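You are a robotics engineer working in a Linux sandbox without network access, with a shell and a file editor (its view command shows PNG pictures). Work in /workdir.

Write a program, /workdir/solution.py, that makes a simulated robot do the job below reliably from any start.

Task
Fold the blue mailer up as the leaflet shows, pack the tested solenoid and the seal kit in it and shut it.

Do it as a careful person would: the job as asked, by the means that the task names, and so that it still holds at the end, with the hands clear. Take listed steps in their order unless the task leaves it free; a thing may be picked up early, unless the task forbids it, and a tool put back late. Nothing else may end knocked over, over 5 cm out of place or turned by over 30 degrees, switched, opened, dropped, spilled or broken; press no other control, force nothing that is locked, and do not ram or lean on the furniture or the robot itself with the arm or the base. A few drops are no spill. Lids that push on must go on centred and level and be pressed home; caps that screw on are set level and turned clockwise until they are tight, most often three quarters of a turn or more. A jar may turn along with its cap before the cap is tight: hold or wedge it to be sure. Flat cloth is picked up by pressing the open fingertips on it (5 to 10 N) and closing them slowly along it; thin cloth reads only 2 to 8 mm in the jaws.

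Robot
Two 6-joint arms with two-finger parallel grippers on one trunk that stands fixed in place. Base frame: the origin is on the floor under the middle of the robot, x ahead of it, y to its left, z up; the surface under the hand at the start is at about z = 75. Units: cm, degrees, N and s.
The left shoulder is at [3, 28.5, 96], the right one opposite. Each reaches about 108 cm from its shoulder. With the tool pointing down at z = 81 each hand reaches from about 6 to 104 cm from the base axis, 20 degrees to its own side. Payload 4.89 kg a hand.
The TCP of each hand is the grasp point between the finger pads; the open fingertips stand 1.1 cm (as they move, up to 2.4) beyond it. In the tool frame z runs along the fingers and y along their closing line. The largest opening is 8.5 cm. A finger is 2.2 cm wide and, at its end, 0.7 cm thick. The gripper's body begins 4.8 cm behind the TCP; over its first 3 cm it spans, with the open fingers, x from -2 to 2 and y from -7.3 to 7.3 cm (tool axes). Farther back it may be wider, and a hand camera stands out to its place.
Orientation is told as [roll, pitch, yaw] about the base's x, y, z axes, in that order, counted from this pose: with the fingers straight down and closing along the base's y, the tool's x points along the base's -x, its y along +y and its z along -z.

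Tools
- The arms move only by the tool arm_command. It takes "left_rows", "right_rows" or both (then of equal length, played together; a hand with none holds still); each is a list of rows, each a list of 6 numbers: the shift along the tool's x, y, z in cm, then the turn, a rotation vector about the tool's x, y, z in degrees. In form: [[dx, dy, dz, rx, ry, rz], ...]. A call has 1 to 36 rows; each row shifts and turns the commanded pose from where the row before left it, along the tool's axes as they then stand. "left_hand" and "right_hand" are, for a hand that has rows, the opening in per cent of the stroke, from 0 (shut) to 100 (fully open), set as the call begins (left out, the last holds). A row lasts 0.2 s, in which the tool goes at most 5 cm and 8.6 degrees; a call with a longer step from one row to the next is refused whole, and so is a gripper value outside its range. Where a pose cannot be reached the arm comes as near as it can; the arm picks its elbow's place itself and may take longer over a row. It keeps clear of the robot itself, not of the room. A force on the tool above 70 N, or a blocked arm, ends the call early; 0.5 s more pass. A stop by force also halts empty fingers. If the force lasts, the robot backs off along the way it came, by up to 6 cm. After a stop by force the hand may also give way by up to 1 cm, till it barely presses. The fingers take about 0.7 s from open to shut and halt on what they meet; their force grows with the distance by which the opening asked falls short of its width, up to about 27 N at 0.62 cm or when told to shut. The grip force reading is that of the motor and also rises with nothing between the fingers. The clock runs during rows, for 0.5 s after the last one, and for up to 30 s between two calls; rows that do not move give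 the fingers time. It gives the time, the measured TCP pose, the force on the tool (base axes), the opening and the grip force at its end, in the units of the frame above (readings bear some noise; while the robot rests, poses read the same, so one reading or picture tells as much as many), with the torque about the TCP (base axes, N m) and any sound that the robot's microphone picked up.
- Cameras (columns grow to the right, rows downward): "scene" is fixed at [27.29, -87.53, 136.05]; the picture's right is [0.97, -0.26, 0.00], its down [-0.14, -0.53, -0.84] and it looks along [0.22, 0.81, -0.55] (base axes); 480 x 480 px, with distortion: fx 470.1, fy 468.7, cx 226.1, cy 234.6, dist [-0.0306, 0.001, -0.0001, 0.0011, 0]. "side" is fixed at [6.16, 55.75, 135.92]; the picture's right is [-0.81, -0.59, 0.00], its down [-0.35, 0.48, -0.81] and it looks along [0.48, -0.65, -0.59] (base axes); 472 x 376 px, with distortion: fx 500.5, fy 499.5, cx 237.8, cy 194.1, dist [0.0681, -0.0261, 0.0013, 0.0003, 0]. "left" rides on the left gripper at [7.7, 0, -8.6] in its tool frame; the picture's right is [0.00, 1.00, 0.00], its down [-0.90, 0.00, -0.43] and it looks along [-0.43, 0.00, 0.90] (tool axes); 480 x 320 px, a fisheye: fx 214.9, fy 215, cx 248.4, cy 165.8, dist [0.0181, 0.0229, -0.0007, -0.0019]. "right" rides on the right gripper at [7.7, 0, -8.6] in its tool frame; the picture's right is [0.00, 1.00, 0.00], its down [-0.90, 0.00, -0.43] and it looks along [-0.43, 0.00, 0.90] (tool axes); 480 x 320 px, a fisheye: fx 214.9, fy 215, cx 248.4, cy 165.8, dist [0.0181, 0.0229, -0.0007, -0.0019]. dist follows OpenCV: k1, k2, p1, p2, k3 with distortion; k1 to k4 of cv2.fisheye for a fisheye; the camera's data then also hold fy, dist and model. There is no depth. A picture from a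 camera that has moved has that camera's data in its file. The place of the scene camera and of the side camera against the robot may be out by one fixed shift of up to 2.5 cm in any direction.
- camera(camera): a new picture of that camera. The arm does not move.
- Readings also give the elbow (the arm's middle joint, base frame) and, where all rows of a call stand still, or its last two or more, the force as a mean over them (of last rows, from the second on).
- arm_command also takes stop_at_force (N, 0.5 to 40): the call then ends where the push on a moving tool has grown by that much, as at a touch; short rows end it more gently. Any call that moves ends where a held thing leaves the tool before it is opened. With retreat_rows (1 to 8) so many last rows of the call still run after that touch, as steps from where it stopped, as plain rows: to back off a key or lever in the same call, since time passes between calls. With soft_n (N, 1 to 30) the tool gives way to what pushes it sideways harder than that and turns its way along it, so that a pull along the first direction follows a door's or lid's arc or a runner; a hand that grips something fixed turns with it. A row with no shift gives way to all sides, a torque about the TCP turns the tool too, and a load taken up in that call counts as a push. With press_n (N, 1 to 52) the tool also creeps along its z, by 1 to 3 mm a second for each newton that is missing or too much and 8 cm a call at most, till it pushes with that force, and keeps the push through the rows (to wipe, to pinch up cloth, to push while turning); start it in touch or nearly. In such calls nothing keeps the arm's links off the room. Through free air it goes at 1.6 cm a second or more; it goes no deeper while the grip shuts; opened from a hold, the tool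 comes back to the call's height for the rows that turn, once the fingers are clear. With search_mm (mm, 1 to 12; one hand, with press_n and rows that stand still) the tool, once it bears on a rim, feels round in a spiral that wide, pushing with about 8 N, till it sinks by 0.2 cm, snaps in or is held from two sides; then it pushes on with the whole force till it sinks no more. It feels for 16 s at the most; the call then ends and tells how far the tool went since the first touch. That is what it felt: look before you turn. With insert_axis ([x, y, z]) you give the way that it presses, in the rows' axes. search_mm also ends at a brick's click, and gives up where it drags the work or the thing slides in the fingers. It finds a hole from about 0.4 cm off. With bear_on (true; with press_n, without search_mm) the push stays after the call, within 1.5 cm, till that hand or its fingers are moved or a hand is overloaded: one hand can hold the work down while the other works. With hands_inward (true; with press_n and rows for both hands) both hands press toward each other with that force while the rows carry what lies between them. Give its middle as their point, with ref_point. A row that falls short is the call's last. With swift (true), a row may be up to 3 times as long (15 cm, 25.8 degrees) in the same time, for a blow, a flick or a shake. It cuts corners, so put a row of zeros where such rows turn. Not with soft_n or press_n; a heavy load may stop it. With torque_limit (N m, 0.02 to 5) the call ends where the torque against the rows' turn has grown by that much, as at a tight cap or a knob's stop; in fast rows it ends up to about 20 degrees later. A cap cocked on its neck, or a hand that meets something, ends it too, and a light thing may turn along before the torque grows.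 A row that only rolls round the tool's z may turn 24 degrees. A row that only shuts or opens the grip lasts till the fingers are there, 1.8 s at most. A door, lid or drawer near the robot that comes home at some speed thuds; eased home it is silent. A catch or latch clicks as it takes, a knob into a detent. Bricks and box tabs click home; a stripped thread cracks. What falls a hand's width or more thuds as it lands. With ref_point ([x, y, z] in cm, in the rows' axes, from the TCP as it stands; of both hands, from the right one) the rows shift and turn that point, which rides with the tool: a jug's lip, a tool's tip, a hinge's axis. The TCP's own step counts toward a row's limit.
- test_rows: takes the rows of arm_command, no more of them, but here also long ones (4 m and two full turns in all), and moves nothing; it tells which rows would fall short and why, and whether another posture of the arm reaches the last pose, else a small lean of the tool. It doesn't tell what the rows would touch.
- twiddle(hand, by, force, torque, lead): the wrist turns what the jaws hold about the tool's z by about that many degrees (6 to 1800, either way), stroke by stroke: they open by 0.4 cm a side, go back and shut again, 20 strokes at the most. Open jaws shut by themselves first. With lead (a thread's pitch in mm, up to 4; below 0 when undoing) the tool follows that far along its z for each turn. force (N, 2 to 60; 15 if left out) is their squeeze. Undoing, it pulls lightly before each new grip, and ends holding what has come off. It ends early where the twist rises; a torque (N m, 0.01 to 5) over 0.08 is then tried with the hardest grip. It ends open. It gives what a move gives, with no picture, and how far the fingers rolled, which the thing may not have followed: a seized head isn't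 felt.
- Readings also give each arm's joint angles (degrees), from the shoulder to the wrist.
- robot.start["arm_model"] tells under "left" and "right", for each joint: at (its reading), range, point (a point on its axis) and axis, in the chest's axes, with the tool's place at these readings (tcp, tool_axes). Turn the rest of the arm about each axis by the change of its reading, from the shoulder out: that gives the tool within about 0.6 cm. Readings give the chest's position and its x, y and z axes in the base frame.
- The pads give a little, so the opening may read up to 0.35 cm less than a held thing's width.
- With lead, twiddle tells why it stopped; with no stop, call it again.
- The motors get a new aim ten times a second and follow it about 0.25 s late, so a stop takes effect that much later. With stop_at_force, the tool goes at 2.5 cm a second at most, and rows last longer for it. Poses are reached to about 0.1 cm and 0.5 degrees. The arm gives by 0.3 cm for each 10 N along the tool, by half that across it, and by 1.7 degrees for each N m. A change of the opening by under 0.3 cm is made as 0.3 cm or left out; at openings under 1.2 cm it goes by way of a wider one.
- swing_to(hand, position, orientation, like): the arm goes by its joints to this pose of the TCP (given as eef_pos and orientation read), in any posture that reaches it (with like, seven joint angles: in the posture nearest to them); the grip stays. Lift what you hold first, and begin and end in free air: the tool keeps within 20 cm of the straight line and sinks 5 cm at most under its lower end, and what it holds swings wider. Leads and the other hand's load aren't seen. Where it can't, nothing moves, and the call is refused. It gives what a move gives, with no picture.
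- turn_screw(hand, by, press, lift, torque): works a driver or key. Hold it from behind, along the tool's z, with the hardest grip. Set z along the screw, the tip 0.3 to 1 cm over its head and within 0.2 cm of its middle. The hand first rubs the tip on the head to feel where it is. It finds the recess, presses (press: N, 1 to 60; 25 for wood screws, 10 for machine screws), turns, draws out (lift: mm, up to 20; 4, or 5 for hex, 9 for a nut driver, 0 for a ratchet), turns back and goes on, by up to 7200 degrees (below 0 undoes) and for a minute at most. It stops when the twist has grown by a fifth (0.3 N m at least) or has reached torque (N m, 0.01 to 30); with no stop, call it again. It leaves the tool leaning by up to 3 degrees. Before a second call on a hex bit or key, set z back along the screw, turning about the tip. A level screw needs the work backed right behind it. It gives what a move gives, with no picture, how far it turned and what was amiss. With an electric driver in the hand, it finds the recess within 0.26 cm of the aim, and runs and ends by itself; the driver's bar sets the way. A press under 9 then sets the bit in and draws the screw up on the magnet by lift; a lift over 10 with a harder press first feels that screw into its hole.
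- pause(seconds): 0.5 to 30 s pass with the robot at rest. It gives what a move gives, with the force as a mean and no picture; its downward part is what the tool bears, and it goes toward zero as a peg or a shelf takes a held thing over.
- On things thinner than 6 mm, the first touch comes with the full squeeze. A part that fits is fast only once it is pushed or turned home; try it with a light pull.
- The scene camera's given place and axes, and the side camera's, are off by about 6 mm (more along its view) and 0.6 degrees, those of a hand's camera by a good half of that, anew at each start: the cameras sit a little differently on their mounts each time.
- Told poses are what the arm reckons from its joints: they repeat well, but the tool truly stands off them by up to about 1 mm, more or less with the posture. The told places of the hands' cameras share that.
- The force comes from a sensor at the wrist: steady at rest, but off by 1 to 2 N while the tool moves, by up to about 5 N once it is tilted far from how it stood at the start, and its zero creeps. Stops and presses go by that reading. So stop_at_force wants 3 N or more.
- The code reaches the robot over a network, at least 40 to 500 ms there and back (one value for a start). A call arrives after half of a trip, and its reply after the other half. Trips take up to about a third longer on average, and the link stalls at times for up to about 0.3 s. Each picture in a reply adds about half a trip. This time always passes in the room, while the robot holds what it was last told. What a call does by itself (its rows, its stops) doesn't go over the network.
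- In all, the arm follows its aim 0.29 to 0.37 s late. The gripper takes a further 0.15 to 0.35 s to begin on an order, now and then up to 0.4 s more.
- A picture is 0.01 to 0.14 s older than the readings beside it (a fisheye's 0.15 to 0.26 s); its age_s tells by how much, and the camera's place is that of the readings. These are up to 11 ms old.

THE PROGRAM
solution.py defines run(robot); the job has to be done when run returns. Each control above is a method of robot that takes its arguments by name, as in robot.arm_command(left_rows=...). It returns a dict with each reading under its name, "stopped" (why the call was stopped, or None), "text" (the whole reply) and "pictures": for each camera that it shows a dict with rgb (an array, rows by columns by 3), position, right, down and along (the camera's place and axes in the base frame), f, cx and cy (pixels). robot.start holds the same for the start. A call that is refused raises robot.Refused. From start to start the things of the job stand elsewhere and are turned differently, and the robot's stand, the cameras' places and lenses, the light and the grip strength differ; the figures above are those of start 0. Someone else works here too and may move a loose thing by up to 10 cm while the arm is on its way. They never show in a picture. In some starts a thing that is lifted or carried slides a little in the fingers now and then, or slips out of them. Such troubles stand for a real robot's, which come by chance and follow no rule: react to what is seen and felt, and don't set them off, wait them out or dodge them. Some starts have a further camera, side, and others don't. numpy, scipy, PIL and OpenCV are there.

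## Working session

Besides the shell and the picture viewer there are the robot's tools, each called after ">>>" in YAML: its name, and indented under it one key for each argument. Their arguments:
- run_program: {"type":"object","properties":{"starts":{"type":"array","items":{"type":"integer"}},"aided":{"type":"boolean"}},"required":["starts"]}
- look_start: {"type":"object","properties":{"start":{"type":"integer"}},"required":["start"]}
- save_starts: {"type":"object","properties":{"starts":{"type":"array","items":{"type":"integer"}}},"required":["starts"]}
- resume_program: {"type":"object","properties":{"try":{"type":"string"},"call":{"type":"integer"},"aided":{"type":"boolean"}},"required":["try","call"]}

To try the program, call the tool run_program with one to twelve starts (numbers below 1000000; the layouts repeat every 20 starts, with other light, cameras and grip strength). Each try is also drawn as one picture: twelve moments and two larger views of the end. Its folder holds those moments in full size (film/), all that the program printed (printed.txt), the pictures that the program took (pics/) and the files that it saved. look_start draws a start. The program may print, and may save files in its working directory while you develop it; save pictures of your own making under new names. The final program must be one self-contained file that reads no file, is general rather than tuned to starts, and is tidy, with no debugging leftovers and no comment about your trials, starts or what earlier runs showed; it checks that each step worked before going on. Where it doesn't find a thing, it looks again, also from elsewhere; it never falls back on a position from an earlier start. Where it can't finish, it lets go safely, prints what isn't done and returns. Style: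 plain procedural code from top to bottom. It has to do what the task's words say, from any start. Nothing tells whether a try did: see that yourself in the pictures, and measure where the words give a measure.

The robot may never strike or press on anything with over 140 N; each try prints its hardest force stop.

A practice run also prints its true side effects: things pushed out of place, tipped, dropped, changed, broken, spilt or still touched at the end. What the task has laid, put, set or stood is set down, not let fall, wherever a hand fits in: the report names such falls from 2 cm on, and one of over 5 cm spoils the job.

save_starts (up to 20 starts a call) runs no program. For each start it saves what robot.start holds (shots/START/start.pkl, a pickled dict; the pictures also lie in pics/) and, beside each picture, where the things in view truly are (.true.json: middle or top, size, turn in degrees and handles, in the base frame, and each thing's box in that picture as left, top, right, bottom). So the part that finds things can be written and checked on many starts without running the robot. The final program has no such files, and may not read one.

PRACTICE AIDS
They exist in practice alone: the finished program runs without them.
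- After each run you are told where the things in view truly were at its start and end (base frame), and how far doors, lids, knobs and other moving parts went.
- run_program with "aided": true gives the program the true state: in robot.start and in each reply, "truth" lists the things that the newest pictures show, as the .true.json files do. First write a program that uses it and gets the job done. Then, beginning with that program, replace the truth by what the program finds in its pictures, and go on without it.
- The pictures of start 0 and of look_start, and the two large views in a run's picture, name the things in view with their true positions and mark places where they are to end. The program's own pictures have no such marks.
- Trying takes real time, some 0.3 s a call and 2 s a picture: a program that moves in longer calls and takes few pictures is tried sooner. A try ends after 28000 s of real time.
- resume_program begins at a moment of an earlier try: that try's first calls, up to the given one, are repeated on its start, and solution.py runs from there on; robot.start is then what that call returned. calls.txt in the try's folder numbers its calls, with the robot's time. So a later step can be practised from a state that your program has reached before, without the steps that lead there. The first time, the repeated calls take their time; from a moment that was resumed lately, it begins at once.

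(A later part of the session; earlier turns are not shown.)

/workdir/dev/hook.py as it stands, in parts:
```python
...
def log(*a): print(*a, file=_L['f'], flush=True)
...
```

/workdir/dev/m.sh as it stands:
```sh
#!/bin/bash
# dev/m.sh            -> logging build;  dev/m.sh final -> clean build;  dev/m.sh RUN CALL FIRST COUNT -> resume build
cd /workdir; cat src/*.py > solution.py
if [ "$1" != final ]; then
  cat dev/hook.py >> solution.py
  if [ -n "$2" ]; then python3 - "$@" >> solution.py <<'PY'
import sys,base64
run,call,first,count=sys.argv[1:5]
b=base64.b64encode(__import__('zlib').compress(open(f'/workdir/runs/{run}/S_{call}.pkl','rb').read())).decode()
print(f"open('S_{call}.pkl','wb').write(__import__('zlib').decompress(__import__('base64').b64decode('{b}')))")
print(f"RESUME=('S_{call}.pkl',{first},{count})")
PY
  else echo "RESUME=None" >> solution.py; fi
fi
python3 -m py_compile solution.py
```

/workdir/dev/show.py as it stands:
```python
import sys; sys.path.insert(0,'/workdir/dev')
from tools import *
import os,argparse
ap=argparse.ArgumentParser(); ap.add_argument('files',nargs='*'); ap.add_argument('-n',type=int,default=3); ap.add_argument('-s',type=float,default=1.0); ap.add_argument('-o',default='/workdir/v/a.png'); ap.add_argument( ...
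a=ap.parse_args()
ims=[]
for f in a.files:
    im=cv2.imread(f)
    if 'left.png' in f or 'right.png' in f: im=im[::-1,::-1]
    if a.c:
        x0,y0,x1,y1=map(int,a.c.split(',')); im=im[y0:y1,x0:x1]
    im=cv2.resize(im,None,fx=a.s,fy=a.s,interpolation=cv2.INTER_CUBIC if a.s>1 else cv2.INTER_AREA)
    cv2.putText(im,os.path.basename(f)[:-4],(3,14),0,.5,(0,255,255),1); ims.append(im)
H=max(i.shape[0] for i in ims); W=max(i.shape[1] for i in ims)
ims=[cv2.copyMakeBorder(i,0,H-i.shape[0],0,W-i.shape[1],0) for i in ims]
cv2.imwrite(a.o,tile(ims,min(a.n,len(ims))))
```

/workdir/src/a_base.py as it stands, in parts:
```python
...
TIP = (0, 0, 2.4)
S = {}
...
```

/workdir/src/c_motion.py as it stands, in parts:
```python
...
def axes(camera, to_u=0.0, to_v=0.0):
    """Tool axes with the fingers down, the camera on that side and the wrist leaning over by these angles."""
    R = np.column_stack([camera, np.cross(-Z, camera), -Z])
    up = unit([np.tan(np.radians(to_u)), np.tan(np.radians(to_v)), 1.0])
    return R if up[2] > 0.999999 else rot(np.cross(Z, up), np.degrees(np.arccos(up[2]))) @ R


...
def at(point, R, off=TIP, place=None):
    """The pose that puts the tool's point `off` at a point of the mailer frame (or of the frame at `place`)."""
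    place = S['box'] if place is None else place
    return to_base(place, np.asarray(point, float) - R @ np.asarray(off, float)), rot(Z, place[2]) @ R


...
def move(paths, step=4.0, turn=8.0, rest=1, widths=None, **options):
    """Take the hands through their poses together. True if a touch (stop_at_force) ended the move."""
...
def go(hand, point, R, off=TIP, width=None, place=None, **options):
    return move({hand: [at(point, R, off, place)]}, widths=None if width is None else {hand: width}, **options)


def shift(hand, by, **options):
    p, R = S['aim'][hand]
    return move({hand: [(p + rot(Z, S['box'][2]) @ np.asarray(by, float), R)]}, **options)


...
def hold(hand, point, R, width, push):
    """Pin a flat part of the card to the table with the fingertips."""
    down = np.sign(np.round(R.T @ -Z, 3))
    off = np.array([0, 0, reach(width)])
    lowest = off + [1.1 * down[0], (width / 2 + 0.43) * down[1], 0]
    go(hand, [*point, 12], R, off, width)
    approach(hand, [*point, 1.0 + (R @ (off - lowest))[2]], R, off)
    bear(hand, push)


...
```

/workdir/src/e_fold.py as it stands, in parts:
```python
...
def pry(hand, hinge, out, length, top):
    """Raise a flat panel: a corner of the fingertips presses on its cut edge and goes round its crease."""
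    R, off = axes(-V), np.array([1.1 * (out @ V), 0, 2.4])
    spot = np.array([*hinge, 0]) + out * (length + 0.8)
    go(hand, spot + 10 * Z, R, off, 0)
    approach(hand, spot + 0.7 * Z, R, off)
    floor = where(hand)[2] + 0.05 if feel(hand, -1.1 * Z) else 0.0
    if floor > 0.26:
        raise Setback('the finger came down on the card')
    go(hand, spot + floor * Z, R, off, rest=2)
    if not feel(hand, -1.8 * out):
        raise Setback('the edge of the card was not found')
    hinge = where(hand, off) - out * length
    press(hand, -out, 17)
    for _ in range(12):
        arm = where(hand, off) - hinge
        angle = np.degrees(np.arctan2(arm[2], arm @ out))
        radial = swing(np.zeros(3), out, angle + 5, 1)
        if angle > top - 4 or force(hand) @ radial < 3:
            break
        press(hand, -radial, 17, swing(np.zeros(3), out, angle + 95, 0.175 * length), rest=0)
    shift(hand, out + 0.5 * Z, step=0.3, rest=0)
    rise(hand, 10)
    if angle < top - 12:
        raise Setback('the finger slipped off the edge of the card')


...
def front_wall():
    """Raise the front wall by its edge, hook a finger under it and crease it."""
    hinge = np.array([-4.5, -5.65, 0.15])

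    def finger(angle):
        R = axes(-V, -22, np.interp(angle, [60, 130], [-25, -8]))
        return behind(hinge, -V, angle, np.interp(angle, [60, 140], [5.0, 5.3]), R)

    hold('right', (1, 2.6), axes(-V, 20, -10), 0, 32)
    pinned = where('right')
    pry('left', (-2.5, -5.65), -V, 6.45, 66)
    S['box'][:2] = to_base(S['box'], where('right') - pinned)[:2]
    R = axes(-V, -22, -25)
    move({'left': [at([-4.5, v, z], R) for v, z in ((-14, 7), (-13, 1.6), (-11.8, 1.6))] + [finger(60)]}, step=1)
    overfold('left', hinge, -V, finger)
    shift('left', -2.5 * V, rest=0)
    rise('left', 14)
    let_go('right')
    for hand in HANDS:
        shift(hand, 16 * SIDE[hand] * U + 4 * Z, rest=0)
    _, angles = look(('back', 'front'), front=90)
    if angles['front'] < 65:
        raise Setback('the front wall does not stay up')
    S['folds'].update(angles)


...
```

```bash
cd /workdir; python3 - <<'E'
p='src/c_motion.py'; s=open(p).read()
s=s.replace('''def shift(hand, by, **options):''','''def travel(hand, point, R, off=TIP, width=None, place=None):
    """Go to a pose by way of the air straight above it."""
    p, R = at(point, R, off, place)
    start, held = S['aim'][hand]
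    height = max(p[2], start[2])
    move({hand: [(np.array([*start[:2], height]), held), (np.array([*p[:2], height]), R), (p, R)]}, rest=2,
         widths=None if width is None else {hand: width})


def shift(hand, by, **options):''')
s=s.replace("    go(hand, [*point, 12], R, off, width)\n","    travel(hand, [*point, 6], R, off, width)\n")
open(p,'w').write(s)
p='src/e_fold.py'; s=open(p).read()
s=s.replace("    go(hand, spot + 10 * Z, R, off, 0)\n","    travel(hand, spot + 5 * Z, R, off, 0)\n")
open(p,'w').write(s)
E
dev/m.sh 041_start14 118 4 7
```

```text
(no output)
```

>>> resume_program:
  try: "041_start14"
  call: 118
  aided: true

```text
start 14: the program ran to its end; ended at 296 s after 9 calls; force stops 0; side effects: post box is still touched; picture: runs/042_start14/film.png
truly, at the start (base frame, cm): blue mailer middle [53.2, -4.6, 75.1], turned -94.0 degrees; tested solenoid middle [44.4, 29.2, 76.2], turned -102.0 degrees; blue mailer inside top [53.6, -4.6, 75.3], turned -94.0 degrees; seal kit middle [63.7, -27.4, 75.9], turned 180.0 degrees; red spool middle [53.5, -45.1, 77.6], turned -90.0 degrees; gold spool middle [53.5, -49.7, 77.5], turned -90.0 degrees; blue mailer left inner wall middle [54.5, 15.1, 75.1], turned to 0.0 degrees (shut 90.0, open 0.0); black spool middle [53.5, -54.3, 77.4], turned -90.0 degrees; blue mailer left wall top middle [54.3, 11.5, 75.1], turned to 0.0 degrees (shut 90.0, open 0.0); blue mailer left outer wall middle [54.0, 8.0, 75.1], turned to -0.0 degrees (shut 90.0, open 0.0); blue spring middle [46.0, -45.1, 76.7], turned -90.0 degrees; blue mailer left front ear middle [45.2, 7.4, 75.1], turned to -0.0 degrees (shut 90.0, open 0.0); blue mailer right inner wall middle [52.0, -24.3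, 75.1], turned to 0.0 degrees (shut 90.0, open 0.0); blue mailer left back ear middle [62.7, 6.3, 75.1], turned to 0.0 degrees (shut 90.0, open 0.0); silver spool middle [53.5, -58.9, 77.3], turned -90.0 degrees; green spring middle [46.0, -49.7, 76.6], turned -90.0 degrees
truly, at the end (base frame, cm): blue mailer middle [53.7, -2.8, 75.1], turned -89.0 degrees; tested solenoid middle [61.8, 29.5, 76.2], turned -90.0 degrees; blue mailer inside top [54.1, -2.8, 75.3], turned -89.0 degrees; seal kit middle [69.0, -28.6, 75.9], turned -180.0 degrees; blue mailer front wall middle [44.8, -2.9, 75.2], turned to 0.1 degrees (shut 90.0, open 0.0); blue mailer back wall middle [60.0, -2.7, 78.3], turned to 77.9 degrees (shut 90.0, open 0.0); blue mailer left front ear middle [44.8, 8.6, 75.2], turned to 0.4 degrees (shut 90.0, open 0.0); blue mailer right outer wall middle [53.8, -15.4, 75.2], turned to 0.4 degrees (shut 90.0, open 0.0); blue mailer right back ear middle [61.2, -13.9, 78.0], turned to -27.4 degrees (shut 90.0, open 0.0); blue mailer lid middle [61.8, -2.7, 86.9], turned to -0.1 degrees (shut 90.0, open 0.0); blue mailer right front ear middle [45.0, -14.4, 75.2], turned to 0.8 degrees (shut 90.0, open 0.0); blue mailer left outer wall middle [53.5, 9.8, 75.2], turned to 0.1 degrees (shut 90.0, open 0.0); blue mailer right wall top middle [53.9, -19.0, 75.2], turned to -0.6 degrees (shut 90.0, open 0.0); blue mailer left back ear middle [61.0, 8.5, 78.0], turned to -27.4 degrees (shut 90.0, open 0.0); blue mailer right lid wing middle [62.0, -13.3, 86.9], turned to 0.1 degrees (shut 90.0, open 0.0); blue mailer left lid wing middle [61.7, 7.9, 86.9], turned to 0.1 degrees (shut 90.0, open 0.0)
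truly, parts that move: blue mailer left inner wall turns from 90 (shut) to 0 (open) degrees: 0 at the start, 0 to 0.2 on the way, 0.2 at the end; blue mailer left wall top turns from 90 (shut) to 0 (open) degrees: 0 at the start, 0 to 0.1 on the way, 0.1 at the end; blue mailer left outer wall turns from 90 (shut) to 0 (open) degrees: -0 at the start, -0 to 0.1 on the way, 0.1 at the end; blue mailer left front ear turns from 90 (shut) to 0 (open) degrees: -0 at the start, -0 to 0.4 on the way, 0.4 at the end; blue mailer right inner wall turns from 90 (shut) to 0 (open) degrees: 0 at the start, 0 to 0.7 on the way, 0.6 at the end; blue mailer left back ear turns from 90 (shut) to 0 (open) degrees: 0 at the start, -76.4 to 0 on the way, -27.4 at the end; blue mailer right back ear turns from 90 (shut) to 0 (open) degrees: 0 at the start, -76.4 to 0.1 on the way, -27.4 at the end; blue mailer right lid wing turns from 90 (shut) to 0 (open) degrees: 0 at the start, 0 to 0.1 on the way, 0.1 at the end
Could not fold the front wall up: the edge of the card was not found
```

```bash
cd /workdir; cat > dev/l.sh <<'E'
#!/bin/bash
# compact log: dev/l.sh RUN [from] [to]
d=$(ls -d /workdir/runs/$1* | head -1)
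python3 - "$d/log.txt" "${2:-0}" "${3:-99999}" <<'P'
import sys,re
n=0
for l in open(sys.argv[1]):
    m=re.match(r'#(\d+)',l)
    if m: n=int(m.group(1))
    if not int(sys.argv[2])<=n<=int(sys.argv[3]): continue
    if m and '||' not in l and '!!' not in l and re.search(r'(snap|rise|view_from|let_go|travel)\b',l): continue
    l=re.sub(r'^(#\d+) \S*?([a-z_]+(\.[a-z_]+)?) ',r'\1 \2 ',l).replace('-0,','0,').replace(',-0 ',',0 ').replace(' | ',' ')
    print(l.rstrip()[:170])
P
E
chmod +x dev/l.sh; dev/l.sh 042
```

```text
== fold the front wall up 118
#119 hold.travel r 1.0,2.5,6.1 F-1,-1,4 || BW=76 LBE=-27 RBE=-23 TF=114 box[53.2,-2.6,75.2]-91 kit[69.0,-28.6,75.9]-180 sol[61.8,29.5,76.2]-90
#120 hold.approach r 1.1,2.4,1.4 F0,-1,1 || TF=71 box[53.6,-2.8,75.2]-89
#121 hold.bear r 1.1,2.4,0.6 F-1,0,4 touch || RBE=-27
#122 bear.press r 1.1,2.4,0.5 F2,-6,32
#124 pry.approach l -2.5,-14.0,0.8 F0,0,0
#125 pry.feel l -2.5,-14.0,0.0 F0,-1,0 touch
#126 front_wall.pry l -2.5,-13.9,0.0 F0,0,0
#127 pry.feel l -2.5,-12.1,0.1 F0,0,-1
  !!SETBACK the edge of the card was not found
```

```bash
cd /workdir; grep -n "def " dev/stages.py | head -40; sed -n '/^def front/,/^def [a-eg-z]/p' dev/stages.py | head -50; sed -n '/^def hold/,/^def [a-gi-z]/p' dev/stages.py dev/lib.py | head -30
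```

```text
6:def axes(camera, to_u=0.0, to_v=0.0):
13:def reach(width):
16:def corner(R, direction, width=0.0):
20:def percent(width):
23:def go(hand, point, R, off=(0, 0, 2.4), width=None, **kw):
26:def rise(hand, z, **kw):
31:def shift(hand, d, **kw):
35:def park(hand):
39:def way(hand, direction):
42:def bear(hand, push):
46:def hold(hand, point, R, width=8.52, push=30, height=12):
52:def let_go(hand, height=12):
56:def swing(hinge, out, angle, radius, side=0.0, up=Z):
60:def behind(hinge, out, angle, radius, R, up=Z):
65:def span(a, b, by=4):
68:def wrap(a, period=360.0):
71:def heading(v):
74:def steer(centre, yaw):
103:def look():
107:def pry(hand, hinge, out, length, camera, push, top):
129:def back_wall(hand='left'):
144:    def lid_at(a):
150:    def finger(a):
157:def overfold(hand, hinge, out, finger, begin):
170:def push_back(distance):
182:def front_wall(hand='left'):
190:    def finger(a):
197:def follow(hand, held):
201:def ears(hand):
204:        def finger(a):
216:def grip_front(hand):
223:def release(hand):
228:def turned(aim, point, axis, angle):
232:def side_wall(hand):
242:    def finger(wall, top, flap, lean, width=0.0, radius=3.2):
262:def seat_tabs(hand):
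270:def pack(hand, centre, along, width, u):
289:def grip_flap(hand):
297:def wing(hand):
299:    def finger(a):
def front_wall(hand='left'):
    other = OTHER[hand]; s = SIDE[hand]
    hold(other, (-1.0 * s, 2.6), axes(-V, -20 * s, -10), width=0, push=32); show('hold')
    held = where(other)
    pry(hand, (2.5 * s, -5.65), -V, 6.45, -V, 17, 66)
    shift(hand, -V * 1.0 + Z * 0.5, step=0.3); rise(hand, 9); show('off')
    follow(other, held)
    hinge = np.array([4.5 * s, -5.65, 0.15])
    def finger(a):
        return behind(hinge, -V, a, np.interp(a, [60, 140], [5.0, 5.3]), axes(-V, 22 * s, np.interp(a, [60, 130], [-25, -8])))
    R = axes(-V, 22 * s, -25)
    move({hand: [at([4.5 * s, -14, 7], R), at([4.5 * s, -13, 1.6], R), at([4.5 * s, -11.8, 1.6], R), finger(60)]}, step=1, rest=1); show('hooked')
    overfold(hand, hinge, -V, finger, 60)
    shift(hand, -V * 2.5); rise(hand, 12); let_go(other); show('free')

def follow(hand, held):
    c, B = S['box']
    S['box'] = (c + B @ ((where(hand) - held) * [1, 1, 0]), B)

def ears(hand):
def hold(hand, point, R, width=8.52, push=30, height=12):
    off = np.array([0, 0, reach(width)])
    go(hand, [*point, height], R, off, width=width)
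    go(hand, [*point, 0.8 + (R @ (off - corner(R, -Z, width)))[2]], R, off, rest=2)
    bear(hand, push)

def let_go(hand, height=12):
def hold_wall(hand):
    s = SIDE[hand]; R = axes(s * U, 22 * s, 0); off = (-0.5, 0, reach(7))
    spot = np.array([9.48 * s, 0, 6.85])
    go(hand, spot + [8 * s, 0, 5], R, off, width=7)
    go(hand, spot + [0, 0, 0.8], R, off, step=2, rest=2)
    bear(hand, 25); show('held', [hand])

def tuck(hand):
```

View /workdir/runs/042_start14/film.png

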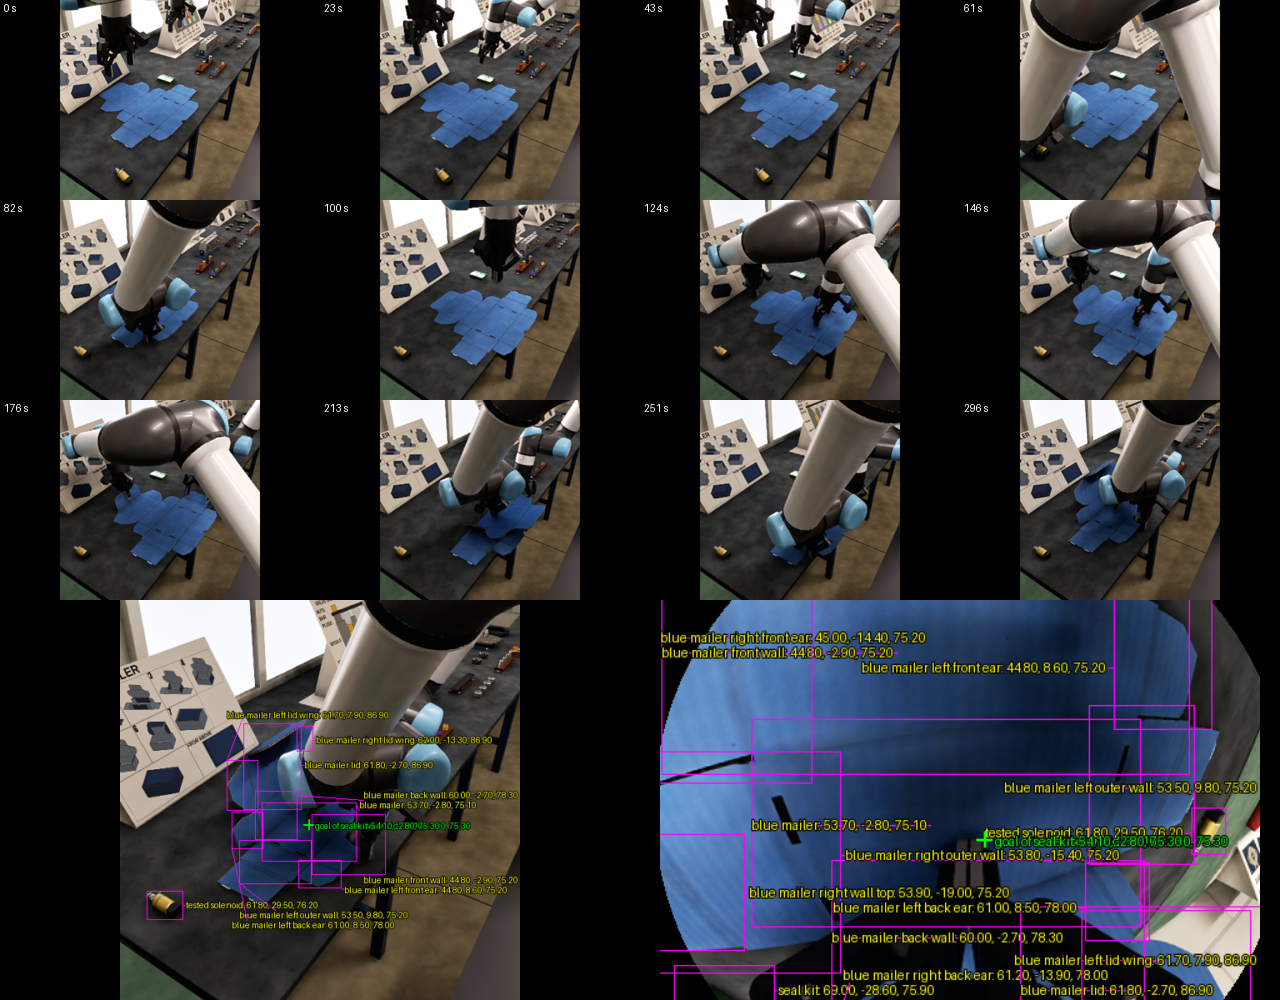

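```bash
cd /workdir; python3 - <<'E'
p='src/e_fold.py'; s=open(p).read()
s=s.replace("""    hold('right', (1, 2.6), axes(-V, 20, -10), 0, 32)
""","""    travel('right', [1, -5, 6], axes(-V, 20, -10), width=0)
    hold('right', (1, 2.6), axes(-V, 20, -10), 0, 32)
""")
open(p,'w').write(s)
E
dev/m.sh 041_start14 118 4 7
```

```text
(no output)
```

>>> resume_program:
  try: "041_start14"
  call: 118
  aided: true

```text
start 14: the program ran to its end; ended at 638 s after 158 calls; force stops 0; side effects: post seals is still touched; picture: runs/043_start14/film.png
truly, at the start (base frame, cm): blue mailer middle [53.2, -4.6, 75.1], turned -94.0 degrees; tested solenoid middle [44.4, 29.2, 76.2], turned -102.0 degrees; blue mailer inside top [53.6, -4.6, 75.3], turned -94.0 degrees; seal kit middle [63.7, -27.4, 75.9], turned 180.0 degrees; red spool middle [53.5, -45.1, 77.6], turned -90.0 degrees; gold spool middle [53.5, -49.7, 77.5], turned -90.0 degrees; blue mailer left inner wall middle [54.5, 15.1, 75.1], turned to 0.0 degrees (shut 90.0, open 0.0); black spool middle [53.5, -54.3, 77.4], turned -90.0 degrees; blue mailer left wall top middle [54.3, 11.5, 75.1], turned to 0.0 degrees (shut 90.0, open 0.0); blue mailer left outer wall middle [54.0, 8.0, 75.1], turned to -0.0 degrees (shut 90.0, open 0.0); blue spring middle [46.0, -45.1, 76.7], turned -90.0 degrees; blue mailer left front ear middle [45.2, 7.4, 75.1], turned to -0.0 degrees (shut 90.0, open 0.0); blue mailer right inner wall middle [52.0, -24.3, 75.1], turned to 0.0 degrees (shut 90.0, open 0.0); blue mailer left back ear middle [62.7, 6.3, 75.1], turned to 0.0 degrees (shut 90.0, open 0.0); silver spool middle [53.5, -58.9, 77.3], turned -90.0 degrees; green spring middle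 [46.0, -49.7, 76.6], turned -90.0 degrees
truly, at the end (base frame, cm): blue mailer middle [50.3, -3.1, 75.1], turned -90.0 degrees; tested solenoid middle [61.8, 29.5, 76.2], turned -90.0 degrees; blue mailer inside top [50.7, -3.1, 75.3], turned -90.0 degrees; seal kit middle [51.4, -5.5, 78.2], turned 179.0 degrees; blue mailer back wall middle [56.2, -3.1, 78.4], turned to 84.9 degrees (shut 90.0, open 0.0); blue mailer right back ear middle [53.6, -12.2, 78.5], turned to 88.2 degrees (shut 90.0, open 0.0); blue mailer front wall middle [44.6, -3.0, 78.4], turned to 89.9 degrees (shut 90.0, open 0.0); blue mailer right front ear middle [47.1, -12.1, 78.3], turned to 89.4 degrees (shut 90.0, open 0.0); blue mailer right inner wall middle [50.2, -14.1, 81.9], turned to 64.6 degrees (shut 90.0, open 0.0); blue mailer lid middle [57.0, -3.1, 87.1], turned to -0.5 degrees (shut 90.0, open 0.0); blue mailer right outer wall middle [50.2, -14.7, 77.5], turned to 45.6 degrees (shut 90.0, open 0.0); blue mailer left inner wall middle [50.3, 5.5, 78.7], turned to 108.8 degrees (shut 90.0, open 0.0); blue mailer right wall top middle [50.2, -17.0, 80.1], turned to 43.0 degrees (shut 90.0, open 0.0); blue mailer left wall top middle [50.3, 5.9, 81.8], turned to 69.5 degrees (shut 90.0, open 0.0); blue mailer left back ear middle [53.8, 5.9, 78.5], turned to 89.5 degrees (shut 90.0, open 0.0); blue mailer left outer wall middle [50.3, 6.3, 78.4], turned to 89.8 degrees (shut 90.0, open 0.0)
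truly, parts that move: blue mailer left inner wall turns from 90 (shut) to 0 (open) degrees: 0 at the start, 0 to 110.1 on the way, 108.8 at the end; blue mailer left wall top turns from 90 (shut) to 0 (open) degrees: 0 at the start, 0 to 93.5 on the way, 69.5 at the end; blue mailer left outer wall turns from 90 (shut) to 0 (open) degrees: -0 at the start, -0 to 90.4 on the way, 89.8 at the end; blue mailer left front ear turns from 90 (shut) to 0 (open) degrees: -0 at the start, -67.4 to 169.9 on the way, 89.5 at the end; blue mailer right inner wall turns from 90 (shut) to 0 (open) degrees: 0 at the start, 0 to 111 on the way, 64.6 at the end; blue mailer left back ear turns from 90 (shut) to 0 (open) degrees: 0 at the start, -37.2 to 168.7 on the way, 89.5 at the end; blue mailer right lid wing turns from 90 (shut) to 0 (open) degrees: 0.1 at the start, 0.1 to 8.7 on the way, 8.7 at the end; blue mailer left lid wing turns from 90 (shut) to 0 (open) degrees: 0.1 at the start, 0 to 0.1 on the way, 0 at the end
Could not pack the seal kit: the seal kit did not come to rest
```

```bash
cd /workdir; dev/l.sh 043
```

```text
== fold the front wall up 118
#119 front_wall.travel r 1.1,-5.1,6.0 F0,-1,2 || BW=90 RBE=-37 TF=4 box[51.9,-2.7,75.1]-90 kit[69.0,-28.6,75.9]-180 sol[61.8,29.5,76.2]-90
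#120 hold.travel r 1.1,2.6,6.0 F0,-1,1 || BW=87 LBE=-37
#121 hold.approach r 1.0,2.6,1.4 F0,-1,2
#122 hold.bear r 1.0,2.7,0.6 F-1,-1,4 touch
#123 bear.press r 1.0,2.7,0.5 F2,-6,32
#125 pry.approach l -2.5,-14.1,0.6 F0,0,1
#126 pry.feel l -2.6,-14.1,-0.0 F0,1,0 touch
#127 front_wall.pry l -2.5,-13.9,0.0 F0,0,0
#128 pry.feel l -2.5,-13.3,0.0 F0,0,0 touch
#129 pry.press l -2.6,-12.9,0.1 F-2,-17,6 || box[52.3,-2.7,75.1]-91
#130 pry.press l -2.6,-12.7,0.9 F-4,-16,0 || FW=8
#131 pry.press l -2.6,-12.4,2.1 F-4,-17,1 || FW=18
#132 pry.press l -2.6,-11.9,3.2 F-6,-16,5 || FW=29
#133 pry.press l -2.6,-11.2,4.3 F-5,-15,8 || FW=40
#134 pry.press l -2.6,-10.2,5.2 F-4,-13,10 || FW=52
#135 pry.press l -2.5,-9.1,5.9 F-4,-10,13 || FW=64
#136 front_wall.pry l -2.5,-9.8,5.8 F0,0,0 || FW=30
#138 front_wall l -4.5,-9.2,3.8 F-1,-3,-1 || FW=61
#139 front_wall.overfold l -4.5,-2.1,4.3 F-1,-8,3 || FW=139 LFE=-7 RFE=-7
#140 front_wall.overfold l -4.5,-1.5,3.6 F-2,-10,6 || FW=146 LFE=-25 RFE=-25
#141 front_wall.overfold l -4.5,-1.2,3.2 F-2,-4,11 || FW=151 LFE=-43 RFE=-43
#142 front_wall.overfold l -4.5,-1.0,2.4 F0,2,12 || FW=158 LFE=-67 RFE=-69
#143 front_wall.overfold l -4.5,-0.9,2.3 F2,2,24 || RFE=-72
#144 front_wall.overfold l -4.5,-0.9,2.3 F1,3,32
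#145 front_wall.overfold l -4.5,-0.9,2.2 F0,2,40 || RFE=-75
#146 front_wall.overfold l -4.4,-8.1,4.8 F0,-1,1 || FW=94 LFE=-37 RFE=-40
#147 front_wall l -4.4,-10.5,4.9 F0,-1,1
#151 front_wall l -20.4,-10.6,15.9 F0,-1,1
#152 front_wall r 17.0,2.0,13.7 F0,0,1
  @@ mailer [ 52.36  -2.52 -90.95] err [0.16 0.18 0.05] mech [0.29 0.14 1.05] {'back': 86, 'front': 96} 0.922
== fold the ears in 157
#159 hold_front.clasp r 6.9,-5.7,12.1 F0,-1,1 w5.51
#160 clasp.approach r 3.7,-5.6,3.6 F0,-1,1 w5.51
#161 clasp.grip r 3.7,-5.6,3.6 F0,-1,0 w0.29 || FW=90
#162 ears.hold_front r 3.8,-5.7,3.6 F0,-2,6 w0.29 || box[50.0,-3.0,75.2]-90
#163 ears.fold_in l -12.1,11.7,2.0 F0,-1,1 || BW=84
#164 ears.fold_in l -5.3,3.9,1.1 F-1,-1,1 || LBE=169
#165 ears.fold_in l -10.7,2.1,1.7 F1,-1,2 || LBE=89
#166 ears.fold_in l -21.7,2.0,10.7 F0,-1,2
#167 ears.fold_in l -12.3,-11.8,2.1 F0,0,1
#168 ears.fold_in l -5.1,-3.9,1.1 F0,1,0 || LFE=170
#169 ears.fold_in l -10.8,-2.0,1.6 F0,0,1 || LFE=90
#170 ears.fold_in l -21.8,-2.0,10.6 F0,-1,1
#172 hold_front.clasp l -6.9,-5.7,12.1 F0,0,0 w5.51
#173 clasp.approach l -3.8,-5.7,3.6 F0,0,1 w5.51
#174 clasp.grip l -3.8,-5.7,3.6 F-2,-1,0 w0.29
#175 release.grip r 3.8,-5.7,3.6 F0,-1,0 w2.99
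#176 clasp.release r 7.3,-5.7,13.5 F0,-1,0 w2.99
#177 clasp.release r 21.3,-5.6,15.5 F-1,-1,1 w2.99
#178 ears.fold_in r 12.2,11.8,2.0 F-1,-3,1
#179 ears.fold_in r 5.3,3.9,1.1 F0,-2,1 || BW=81 RBE=168 RLW=9
#180 ears.fold_in r 10.9,1.9,1.6 F-2,-4,2 || RBE=89
#181 ears.fold_in r 21.8,2.1,10.7 F-1,-3,2
#182 ears.fold_in r 12.2,-11.8,2.1 F-1,-4,2
#183 ears.fold_in r 5.3,-3.9,1.0 F0,-1,0 || RFE=172
#184 ears.fold_in r 10.6,-2.0,1.7 F-2,-3,1 || RFE=91
#185 ears.fold_in r 21.6,-2.0,10.8 F-1,-3,1
#186 release.grip l -3.8,-5.7,3.6 F1,-1,0 w2.99
#187 ears.release l -7.3,-5.7,13.6 F0,0,0 w2.99
#188 ears.release l -21.2,-5.7,15.6 F0,0,0 w2.99
  @@ mailer [ 50.16  -2.93 -90.08] err [ 0.16  0.17 -0.08] mech [0.   0.35 0.  ] {'back': 82} 0.943
== roll the side walls 193
#195 hold_front.clasp l -6.9,-5.7,12.1 F0,0,1 w5.51
#196 clasp.approach l -3.8,-5.7,3.5 F0,0,1 w5.51
#197 clasp.grip l -3.8,-5.6,3.5 F0,0,1 w0.29
#198 sides.side_wall r 28.1,0.1,12.0 F-2,-5,2
#199 side_wall.approach r 24.9,-0.0,1.1 F-2,-5,2
#200 sides.side_wall l -4.4,-5.6,4.4 F-1,0,1 w0.29 || LOW=8 box[50.2,-2.8,76.7]-90t9
#201 sides.side_wall r 20.6,-0.0,1.1 F-2,-5,2
#202 sides.side_wall l -3.8,-5.7,3.6 F-1,0,4 w0.29 || LOW=1 RIW=5 ROW=11 RWT=6 box[50.1,-3.1,75.2]-90
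#203 sides.side_wall r 16.0,0.0,8.1 F-1,-6,1 || ROW=49
#204 sides.side_wall r 6.5,-0.0,8.7 F1,-1,3 || RIW=12 ROW=90 RWT=47
#205 sides.side_wall r 7.2,-0.0,8.5 F0,-1,3 w1.48
#206 sides.side_wall r 7.9,-0.1,8.1 F1,-2,2 w2.99
#207 sides.side_wall r 8.5,-0.0,7.8 F1,-1,2 w4.39 || RWT=50
#208 sides.side_wall r 8.0,-0.0,6.5 F1,0,4 w4.45 || RIW=32 RWT=65
#209 sides.side_wall r 7.4,-0.0,2.7 F0,0,2 w4.39 || RIW=66 RWT=73
#210 sides.side_wall r 8.0,-0.0,2.1 F2,0,0 w3.07 || RIW=80
#211 sides.side_wall r 8.4,0.0,2.2 F3,1,0 w2.03 || RIW=91 RWT=76
#212 sides.side_wall r 8.7,0.0,2.2 F3,1,0 w1.43 || RIW=105 RWT=69
#213 sides.side_wall r 9.0,0.0,2.2 F3,0,0 w0.91 || RIW=111
#214 side_wall.grip r 8.9,-0.0,2.2 F-1,0,0 w3.04 || RIW=98 RWT=66
#215 side_wall.rise r 8.9,-0.1,9.6 F1,0,0 w2.99 || RIW=62 ROW=52 RWT=42
#216 sides.side_wall r 9.0,0.0,10.9 F0,0,1
#217 side_wall.approach r 9.0,-0.0,8.0 F1,0,2 || RIW=66
#218 side_wall.feel r 9.0,-0.0,7.3 F1,-1,3 touch || RIW=71 RWT=47
#219 side_wall.press r 8.8,-0.0,7.1 F-1,-5,31 || BW=84 RBE=92
#220 side_wall.let_go r 8.9,-0.0,7.8 F1,1,1 || RBE=89 RIW=67
#221 let_go.rise r 8.9,-0.0,9.7 F0,0,1 || RIW=62 RWT=42
#222 sides.side_wall r 20.9,-0.0,13.8 F0,0,1
#224 hold_front.clasp r 6.8,-5.7,12.0 F0,-1,1 w5.51
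#225 clasp.approach r 3.8,-5.6,3.6 F0,-1,1 w5.51
#226 clasp.grip r 3.8,-5.6,3.6 F-2,-2,1 w0.29
#227 release.grip l -3.7,-5.7,3.5 F0,0,0 w2.99
#228 clasp.release l -7.2,-5.7,13.6 F0,0,0 w2.99
#229 clasp.release l -21.2,-5.6,15.5 F0,-1,0 w2.99
#230 sides.side_wall l -28.0,0.1,12.0 F-1,-1,1
#231 side_wall.approach l -25.0,0.0,1.2 F0,-1,2
#232 sides.side_wall r 4.4,-5.6,4.4 F-1,-2,1 w0.29 || box[50.3,-3.2,76.6]-90t9
#233 sides.side_wall l -20.5,-0.0,1.1 F0,-1,1
#234 sides.side_wall r 3.8,-5.6,3.6 F0,-1,4 w0.29 || LIW=5 LOW=11 LWT=6 box[50.2,-3.1,75.2]-90
#235 sides.side_wall l -16.0,0.0,8.3 F-1,-1,0 || LOW=48 LWT=8
#236 sides.side_wall l -6.5,0.1,8.9 F-2,0,3 || LIW=13 LOW=90 LWT=41
#237 sides.side_wall l -7.2,0.1,8.7 F0,0,3 w1.48
#238 sides.side_wall l -8.0,0.0,8.3 F0,-1,2 w2.99 || LWT=44
#239 sides.side_wall l -8.6,0.0,8.0 F0,-1,3 w4.39 || LIW=10
#240 sides.side_wall l -8.1,-0.0,6.6 F0,0,2 w4.39 || LWT=80
#241 sides.side_wall l -7.4,0.0,2.9 F0,0,2 w4.39 || LIW=46 LWT=91
#242 sides.side_wall l -7.9,0.0,2.2 F1,0,1 w3.33 || LIW=60
#243 sides.side_wall l -8.3,-0.0,2.2 F4,0,0 w2.31 || LIW=69 LWT=94
#244 sides.side_wall l -8.6,0.0,2.3 F4,0,2 w1.69 || LIW=94 LWT=76
#245 sides.side_wall l -9.0,0.0,2.3 F3,-1,5 w0.91 || LIW=110 LWT=70
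#246 side_wall.grip l -8.9,-0.0,2.3 F0,0,0 w3.04
#248 sides.side_wall l -9.0,-0.0,10.9 F0,-1,-0
#249 side_wall.approach l -9.0,0.0,8.0 F0,0,0
#250 side_wall.feel l -8.9,0.0,7.2 F2,0,2 touch
#251 side_wall.press l -8.9,0.0,7.2 F-1,-6,33
#254 sides.side_wall l -21.0,0.0,13.7 F0,0,0
#255 release.grip r 3.8,-5.6,3.6 F0,-2,0 w2.99
#256 sides.release r 7.2,-5.7,13.5 F0,-1,0 w2.99
#257 sides.release r 21.2,-5.7,15.6 F-1,-2,0 w2.99
  @@ mailer [ 51.36  -3.6  -90.51] err [ 1.06 -0.5  -0.51] mech [-0.14  0.17 -0.08] {} 0.790
  @@ mailer [ 51.23  -3.44 -90.75] err [ 0.93 -0.34 -0.75] mech [-0.14  0.17 -0.08] {} 0.752
== pack the seal kit 268
#269 pack.pick r 24.9,18.5,9.9 F1,1,1
  @@ seal kit 0.88 [  69.1  -28.8 -180. ]
#271 pack.pick r 25.1,18.4,4.9 F1,1,1 w8.01
#272 pick.approach r 25.1,18.5,0.2 F0,0,1 w8.01
#273 pick.grip r 25.1,18.5,0.2 F1,0,1 w4.68 || kit[69.0,-28.8,75.9]180
#274 pack.pick r 25.1,18.5,3.1 F1,0,0 w4.68 || kit[69.0,-28.8,78.8]180
#275 pack.carry r 2.0,0.6,8.4 F1,0,0 w4.68 || kit[51.5,-5.5,84.1]179t1
#276 pack.set_down r 2.0,0.6,2.5 F1,1,1 w4.68 touch || RIW=66 ROW=46 kit[51.4,-5.5,78.2]179t1
  !!SETBACK the seal kit did not come to rest
```

```bash
cd /workdir; sed -n '/^def side_wall/,/^def pack/p' dev/stages.py; ls runs | tr '\n' ' '; for r in 029 030 031; do echo "--- $r"; ls runs/${r}_start14; done; grep -n "IW\|WT" runs/030_start14/log.txt | cut -c1-200 | head -50
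```

```text
def side_wall(hand):
    other = OTHER[hand]; s = SIDE[hand]; out = s * U
    hinge = 9.33 * out + 0.15 * Z
    level = S['aim'][other]
    R = axes(-V, 55 * s, 0); side = (0, s * 1.05, -0.2)
    move({hand: [at(out * 30 + Z * 12, R), at(out * 27 + Z * 3.4, R, side)]}, grip={hand: 0})
    move({other: [turned(level, -9.33 * out, -s * V, a) for a in (4, 8.5)]}, step=0.6, rest=1); show('tilted')
    go(hand, out * 22.1 + Z * 3.4, R, side, step=1, rest=1); show('under', [hand])
    move({other: [turned(level, -9.33 * out, -s * V, 4), level]}, step=0.6, rest=1); show('level')
    move({hand: [at(swing(hinge, out, a, 13.3), R, side) for a in span(16, 52)]}, step=1, rest=1); show('lifted', [hand])
    def finger(wall, top, flap, lean, width=0.0, radius=3.2):
        knee = swing(swing(hinge, out, wall, 6.5), out, wall + top, 0.67)
        return at(swing(knee, out, wall + top + flap, radius, -0.15), axes(-V, lean * s, 0), (0, s * (width / 2 + 0.35), reach(width)))
    a = np.array([55, 8, 8, 50.0])
    for b in ([90, 10, 8, 35], [90, 50, 8, 20]):
        move({hand: [finger(*x) for x in np.linspace(a, b, 8)]}, step=1, rest=1); show(str(b)); a = b
    for w in (1.5, 3, 4.4):
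        move({hand: [finger(*a, w)]}, grip={hand: percent(w)}, step=0.5, rest=1)
    show('open', [hand])
    b = [90, 85, 8, 0]
    move({hand: [finger(*x, w) for x in np.linspace(a, b, 6)[1:]]}, step=1, rest=1); show('over', [hand])
    R = axes(-V)
    for z in (5.5, 4.2, 3.0):
        go(hand, out * (9.55 - w / 2) + Z * z, R, (0, 0, reach(w)), step=0.5, rest=1); show('down', [hand])
    for w in (3.2, 2.2, 1.5):
        go(hand, out * (9.5 - w / 2) + Z * 2.2, R, (0, 0, reach(w)), width=w, step=0.5, rest=2); show('close', [hand])
    go(hand, out * 9.0 + Z * 2.2, R, width=0, rest=4); show('pinched', cam=hand)
    still(hand, 4, grip=percent(3)); show('opened')
    rise(hand, 12); show('free', cam=hand)

def seat_tabs(hand):
    s = SIDE[hand]; R = axes(-V, 0, -15)
    go(hand, [9.0 * s, 0, 11], R, width=0)
    go(hand, [9.0 * s, 0, 7.9], R, rest=2)
    shift(hand, -Z * 1.5, step=0.1, stop_at_force=4); show('touch', [hand])
    still(hand, 10, press_n=32, insert_axis=way(hand, -Z)); show('press', [hand])
    let_go(hand); shift(hand, s * U * 12 + Z * 4)

def pack(hand, centre, along, width, u):
002_start2 003_start0 004_start14 005_start14 006_start14 007_start14 008_start14 009_start14 010_start14 011_start14 012_start14 013_start14 014_start14 015_start2 016_start2 017_start2 018_start2 019_start14 020_start14 021_start14 022_start14 023_start14 024_start14 025_start14 026_start14 027_start14 028_start14 029_start14 030_start14 031_start14 032_start14 033_start14 034_start14 035_start14 036_start14 037_start14 038_start21 038_start37 039_start21 039_start22 039_start23 039_start26 039_start29 039_start30 039_start35 039_start37 039_start38 039_start39 040_start14 041_start14 042_start14 043_start14 --- 029
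calls.txt
film
film.png
log.txt
pics
printed.txt
s001_x_right.png
s002_free_right.png
solution.py
--- 030
calls.txt
film
film.png
log.txt
pics
printed.txt
s001_pinched_right.png
s002_free_right.png
solution.py
--- 031
calls.txt
film
film.png
log.txt
pics
printed.txt
s001_released_scene.png
s002_pinched_left.png
s003_free_left.png
s004_released_scene.png
solution.py
23:#36 level | l -3.8,-5.8,3.6 F-0,-1,4 w0.29 | r 20.5,0.0,1.0 F-1,-5,1 || LOW=1 RIW=5 ROW=10 RWT=5 box [50.2, 0.1, 75.2] -91
24:#37 lifted | r 15.9,0.0,8.3 F-1,-4,1 || RIW=7 ROW=49 RWT=8
26:#39 [90, 50, 8, 20] | l -3.9,-5.8,3.5 F-1,0,3 w0.29 | r 6.5,0.1,8.9 F2,-1,2 || RIW=12 RWT=43
27:#42 open | r 8.5,-0.0,7.9 F0,-0,2 w4.39 || RIW=10 RWT=46
28:#43 over | r 8.0,0.0,6.6 F1,-0,2 w4.39 || RWT=83
29:#44 down | r 7.3,0.0,5.4 F1,0,4 w4.45 || RIW=18 RWT=91
30:#45 down | r 7.3,0.0,4.1 F0,1,2 w4.39 || RIW=32 RWT=94
31:#46 down | r 7.3,0.0,2.9 F-1,0,2 w4.39 || RIW=40 RWT=96
33:#47 close | r 7.8,0.1,2.2 F-1,1,2 w3.25 STOP stopped in row 4 (right hand): the held thing left the tool; the commanded pose is now the measured one || RIW=56 ROW=89
34:#48 close | r 8.3,-0.0,2.3 F-3,1,1 w2.37 || RIW=65
35:#49 close | r 8.7,-0.0,2.4 F-3,0,5 w1.61 || RIW=97 RWT=75
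36:#50 pinched | l -3.8,-5.8,3.5 F2,-0,1 w0.29 | r 9.0,-0.0,2.4 F-2,-2,8 w0.91 || RIW=110 RWT=70
37:#52 opened | l -3.8,-5.8,3.5 F0,-0,0 w0.29 | r 9.0,-0.0,2.5 F0,0,0 w3.04 || RIW=102 RWT=78
```

```bash
cd /workdir; ls runs/043_start14/pics runs/043_start14/film; python3 dev/show.py -n 2 -s 1.6 $(ls runs/043_start14/pics/*left.png | tail -3 | head -1) $(ls runs/043_start14/pics/*right.png | tail -4 | head -1)
```

```text
runs/043_start14/film:
00_267s.png
01_282s.png
02_315s.png
03_332s.png
04_370s.png
05_394s.png
06_442s.png
07_470s.png
08_522s.png
09_552s.png
10_614s.png
11_638s.png

runs/043_start14/pics:
151_right.json
151_right.png
194_left.json
194_left.png
195_right.json
195_right.png
234_left.json
234_left.png
235_right.json
235_right.png
308_left.json
308_left.png
309_right.json
309_right.png
311_left.json
311_left.png
312_right.json
312_right.png
315_left.json
315_left.png
316_right.json
316_right.png
318_right.json
318_right.png
```

View /workdir/v/a.png

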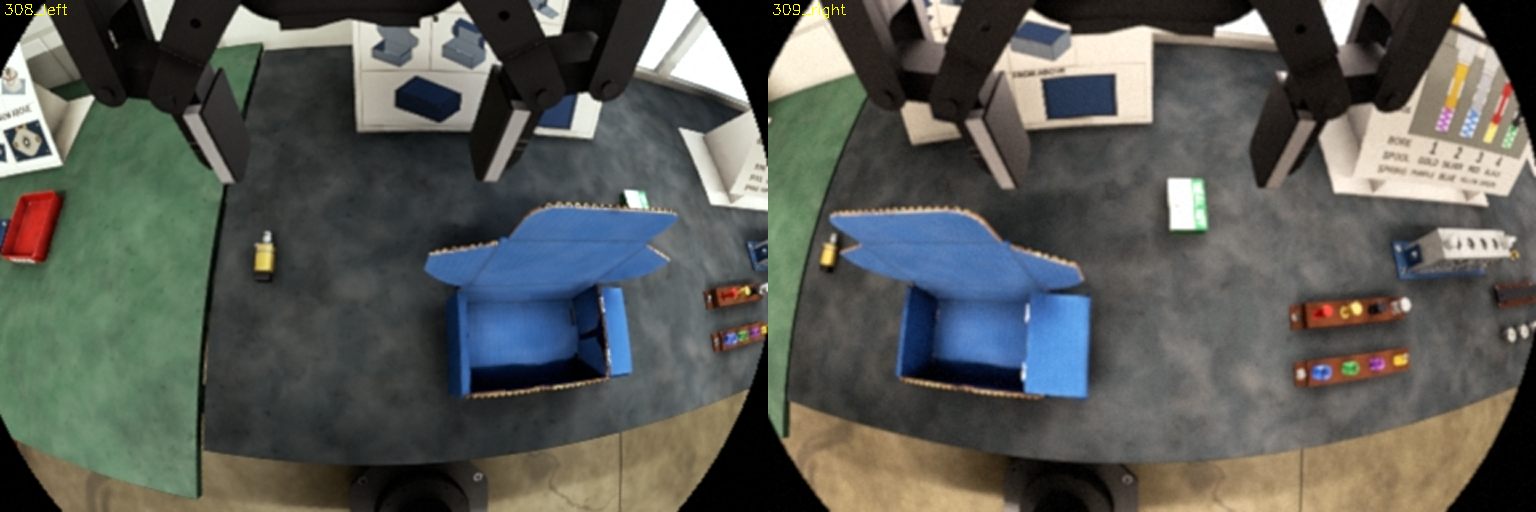

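```bash
cd /workdir; for r in 029 031 032 033; do echo "--- $r"; grep -n "IW=\|WT=\|HEARD\|heard" runs/${r}_start14/log.txt | sed 's/; the commanded pose.*one//' | cut -c1-170 | tail -22; done; grep -h -i "click\|sound\|heard" runs/03[0-7]_start14/calls.txt runs/03[0-7]_start14/printed.txt | head
```

```text
--- 029
1:#0 start | l -4.5,-0.7,0.4 F-0,-2,31 | r 8.9,-0.7,2.9 F-4,0,0 w0.96 || BW=83 FW=81 LBE=-38 LFE=-34 RBE=90 RFE=90 RIW=122 ROW=90 RWT=57 box [50.7, 0.1, 75.1] -89
6:#3 down | l -4.5,-0.7,0.4 F0,0,30 | r 8.9,-0.7,2.9 F-0,-6,24 w0.96 || RIW=120 RWT=59
10:#5 down | l -4.5,-0.7,0.4 F0,2,32 | r 8.9,-0.7,2.9 F2,-9,40 w0.96 || RIW=119 RWT=61
12:#6 down | l -4.5,-0.7,0.4 F0,2,31 | r 8.9,-0.7,2.8 F3,-11,49 w0.96 || RIW=117 RWT=62
16:#8 opened | l -4.5,-0.7,0.4 F-0,0,33 | r 8.9,-0.8,2.9 F-1,-0,1 w2.99 || RIW=112 RWT=52
18:#9 free | l -4.5,-0.7,0.4 F-0,0,33 | r 9.0,-0.6,7.6 F1,0,-0 w2.99 || RBE=83 RFE=88 RIW=76 ROW=59 RWT=35
--- 031
1:#0 start | l -3.8,-5.7,3.5 F0,-0,0 w0.29 | r 9.0,0.1,9.4 F0,1,0 w3.04 || BW=86 FW=90 LBE=89 LFE=90 RBE=90 RFE=90 RIW=101 ROW=90 RWT=78 box [50.2, 0.1, 75.2] -91
6:#12 level | l -20.6,-0.1,1.1 F-0,-1,1 | r 3.9,-5.7,3.6 F1,-1,2 w0.29 || LIW=5 LOW=11 LWT=6 box [50.2, 0.1, 75.2] -91
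7:#13 lifted | l -16.0,0.0,8.2 F-1,-2,0 || LIW=7 LOW=49 LWT=8
9:#15 [90, 50, 8, 20] | l -6.6,0.0,8.9 F-1,-0,3 | r 3.9,-5.7,3.6 F1,-0,-0 w0.29 || LBE=90 LIW=13 LWT=42
10:#18 open | l -8.5,-0.0,7.9 F-1,-0,2 w4.39 || LIW=9 LWT=46
11:#19 over | l -8.0,-0.0,6.5 F-0,-0,2 w4.39 || LWT=82
12:#20 down | l -7.4,-0.0,5.3 F0,0,2 w4.39 || LWT=98
13:#21 down | l -7.3,-0.0,4.1 F0,0,2 w4.39 || LIW=24
14:#22 down | l -7.4,-0.0,2.8 F1,0,3 w4.45 || LIW=36
15:#23 close | l -7.9,-0.0,2.1 F2,1,2 w3.25 || LIW=53
16:#24 close | l -8.4,0.0,2.2 F0,-0,1 w2.29 || LIW=70 LWT=93
17:#25 close | l -8.7,-0.0,2.4 F1,-0,3 w1.69 || LIW=95 LWT=76
18:#26 pinched | l -9.0,-0.0,2.4 F-2,1,5 w0.91 | r 3.8,-5.7,3.6 F1,-2,0 w0.29 || LIW=109 LWT=71
19:#28 opened | l -9.0,-0.0,2.4 F0,0,0 w2.99 | r 3.8,-5.7,3.6 F-0,-1,1 w0.29 || LIW=100 LWT=79
--- 032
1:#0 start | l -22.9,-0.1,13.4 F0,0,0 w2.99 | r 21.4,-5.6,15.5 F-1,-1,0 w2.99 || LBE=90 LFE=90 LIW=100 LLW=5 LOW=90 LWT=80 RBE=90 RIW=100 ROW=90 RWT=79 box [50.2, 0.2, 75
3:   SOUND 3 heard: click, click
7:#5 press | r 8.9,0.0,7.1 F0,-1,17 || RIW=96 RWT=84
9:#6 press | r 8.9,0.0,7.0 F0,-2,24 || RIW=90 RWT=90
11:   SOUND 7 heard: click, click
12:#7 press | r 8.8,0.0,7.0 F1,-4,36 || RIW=86 RWT=94
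36:heard: click, click
37:{'stopped': None, 't': 410.0, 'left_eef_pos': [50.42, 23.12, 90.82], 'left_orientation': [0.3, 0.3, -1.0], 'left_wrist_force': [0.2, 0.0, 0.2], 'left_mean force': [0.2
--- 033
1:#0 start | l -23.0,-0.1,13.4 F0,-0,0 w2.99 | r 8.9,-0.0,9.7 F0,1,1 || BW=89 FW=90 LLW=5 LOW=90 LWT=80 RBE=90 RIW=86 ROW=90 RWT=93 TF=3 box [50.2, 0.1, 75.1] -91
2:#4 touch | l -9.0,0.0,7.1 F-0,0,1 STOP touch || LIW=99
5:#7 press | l -8.9,0.0,7.1 F0,-1,16 || LIW=95 LWT=84
6:#8 press | l -8.8,0.0,7.0 F-1,-2,19 || LIW=92 LWT=88
7:#9 press | l -8.8,0.0,7.0 F-1,-3,23 || LIW=88 LWT=93
```

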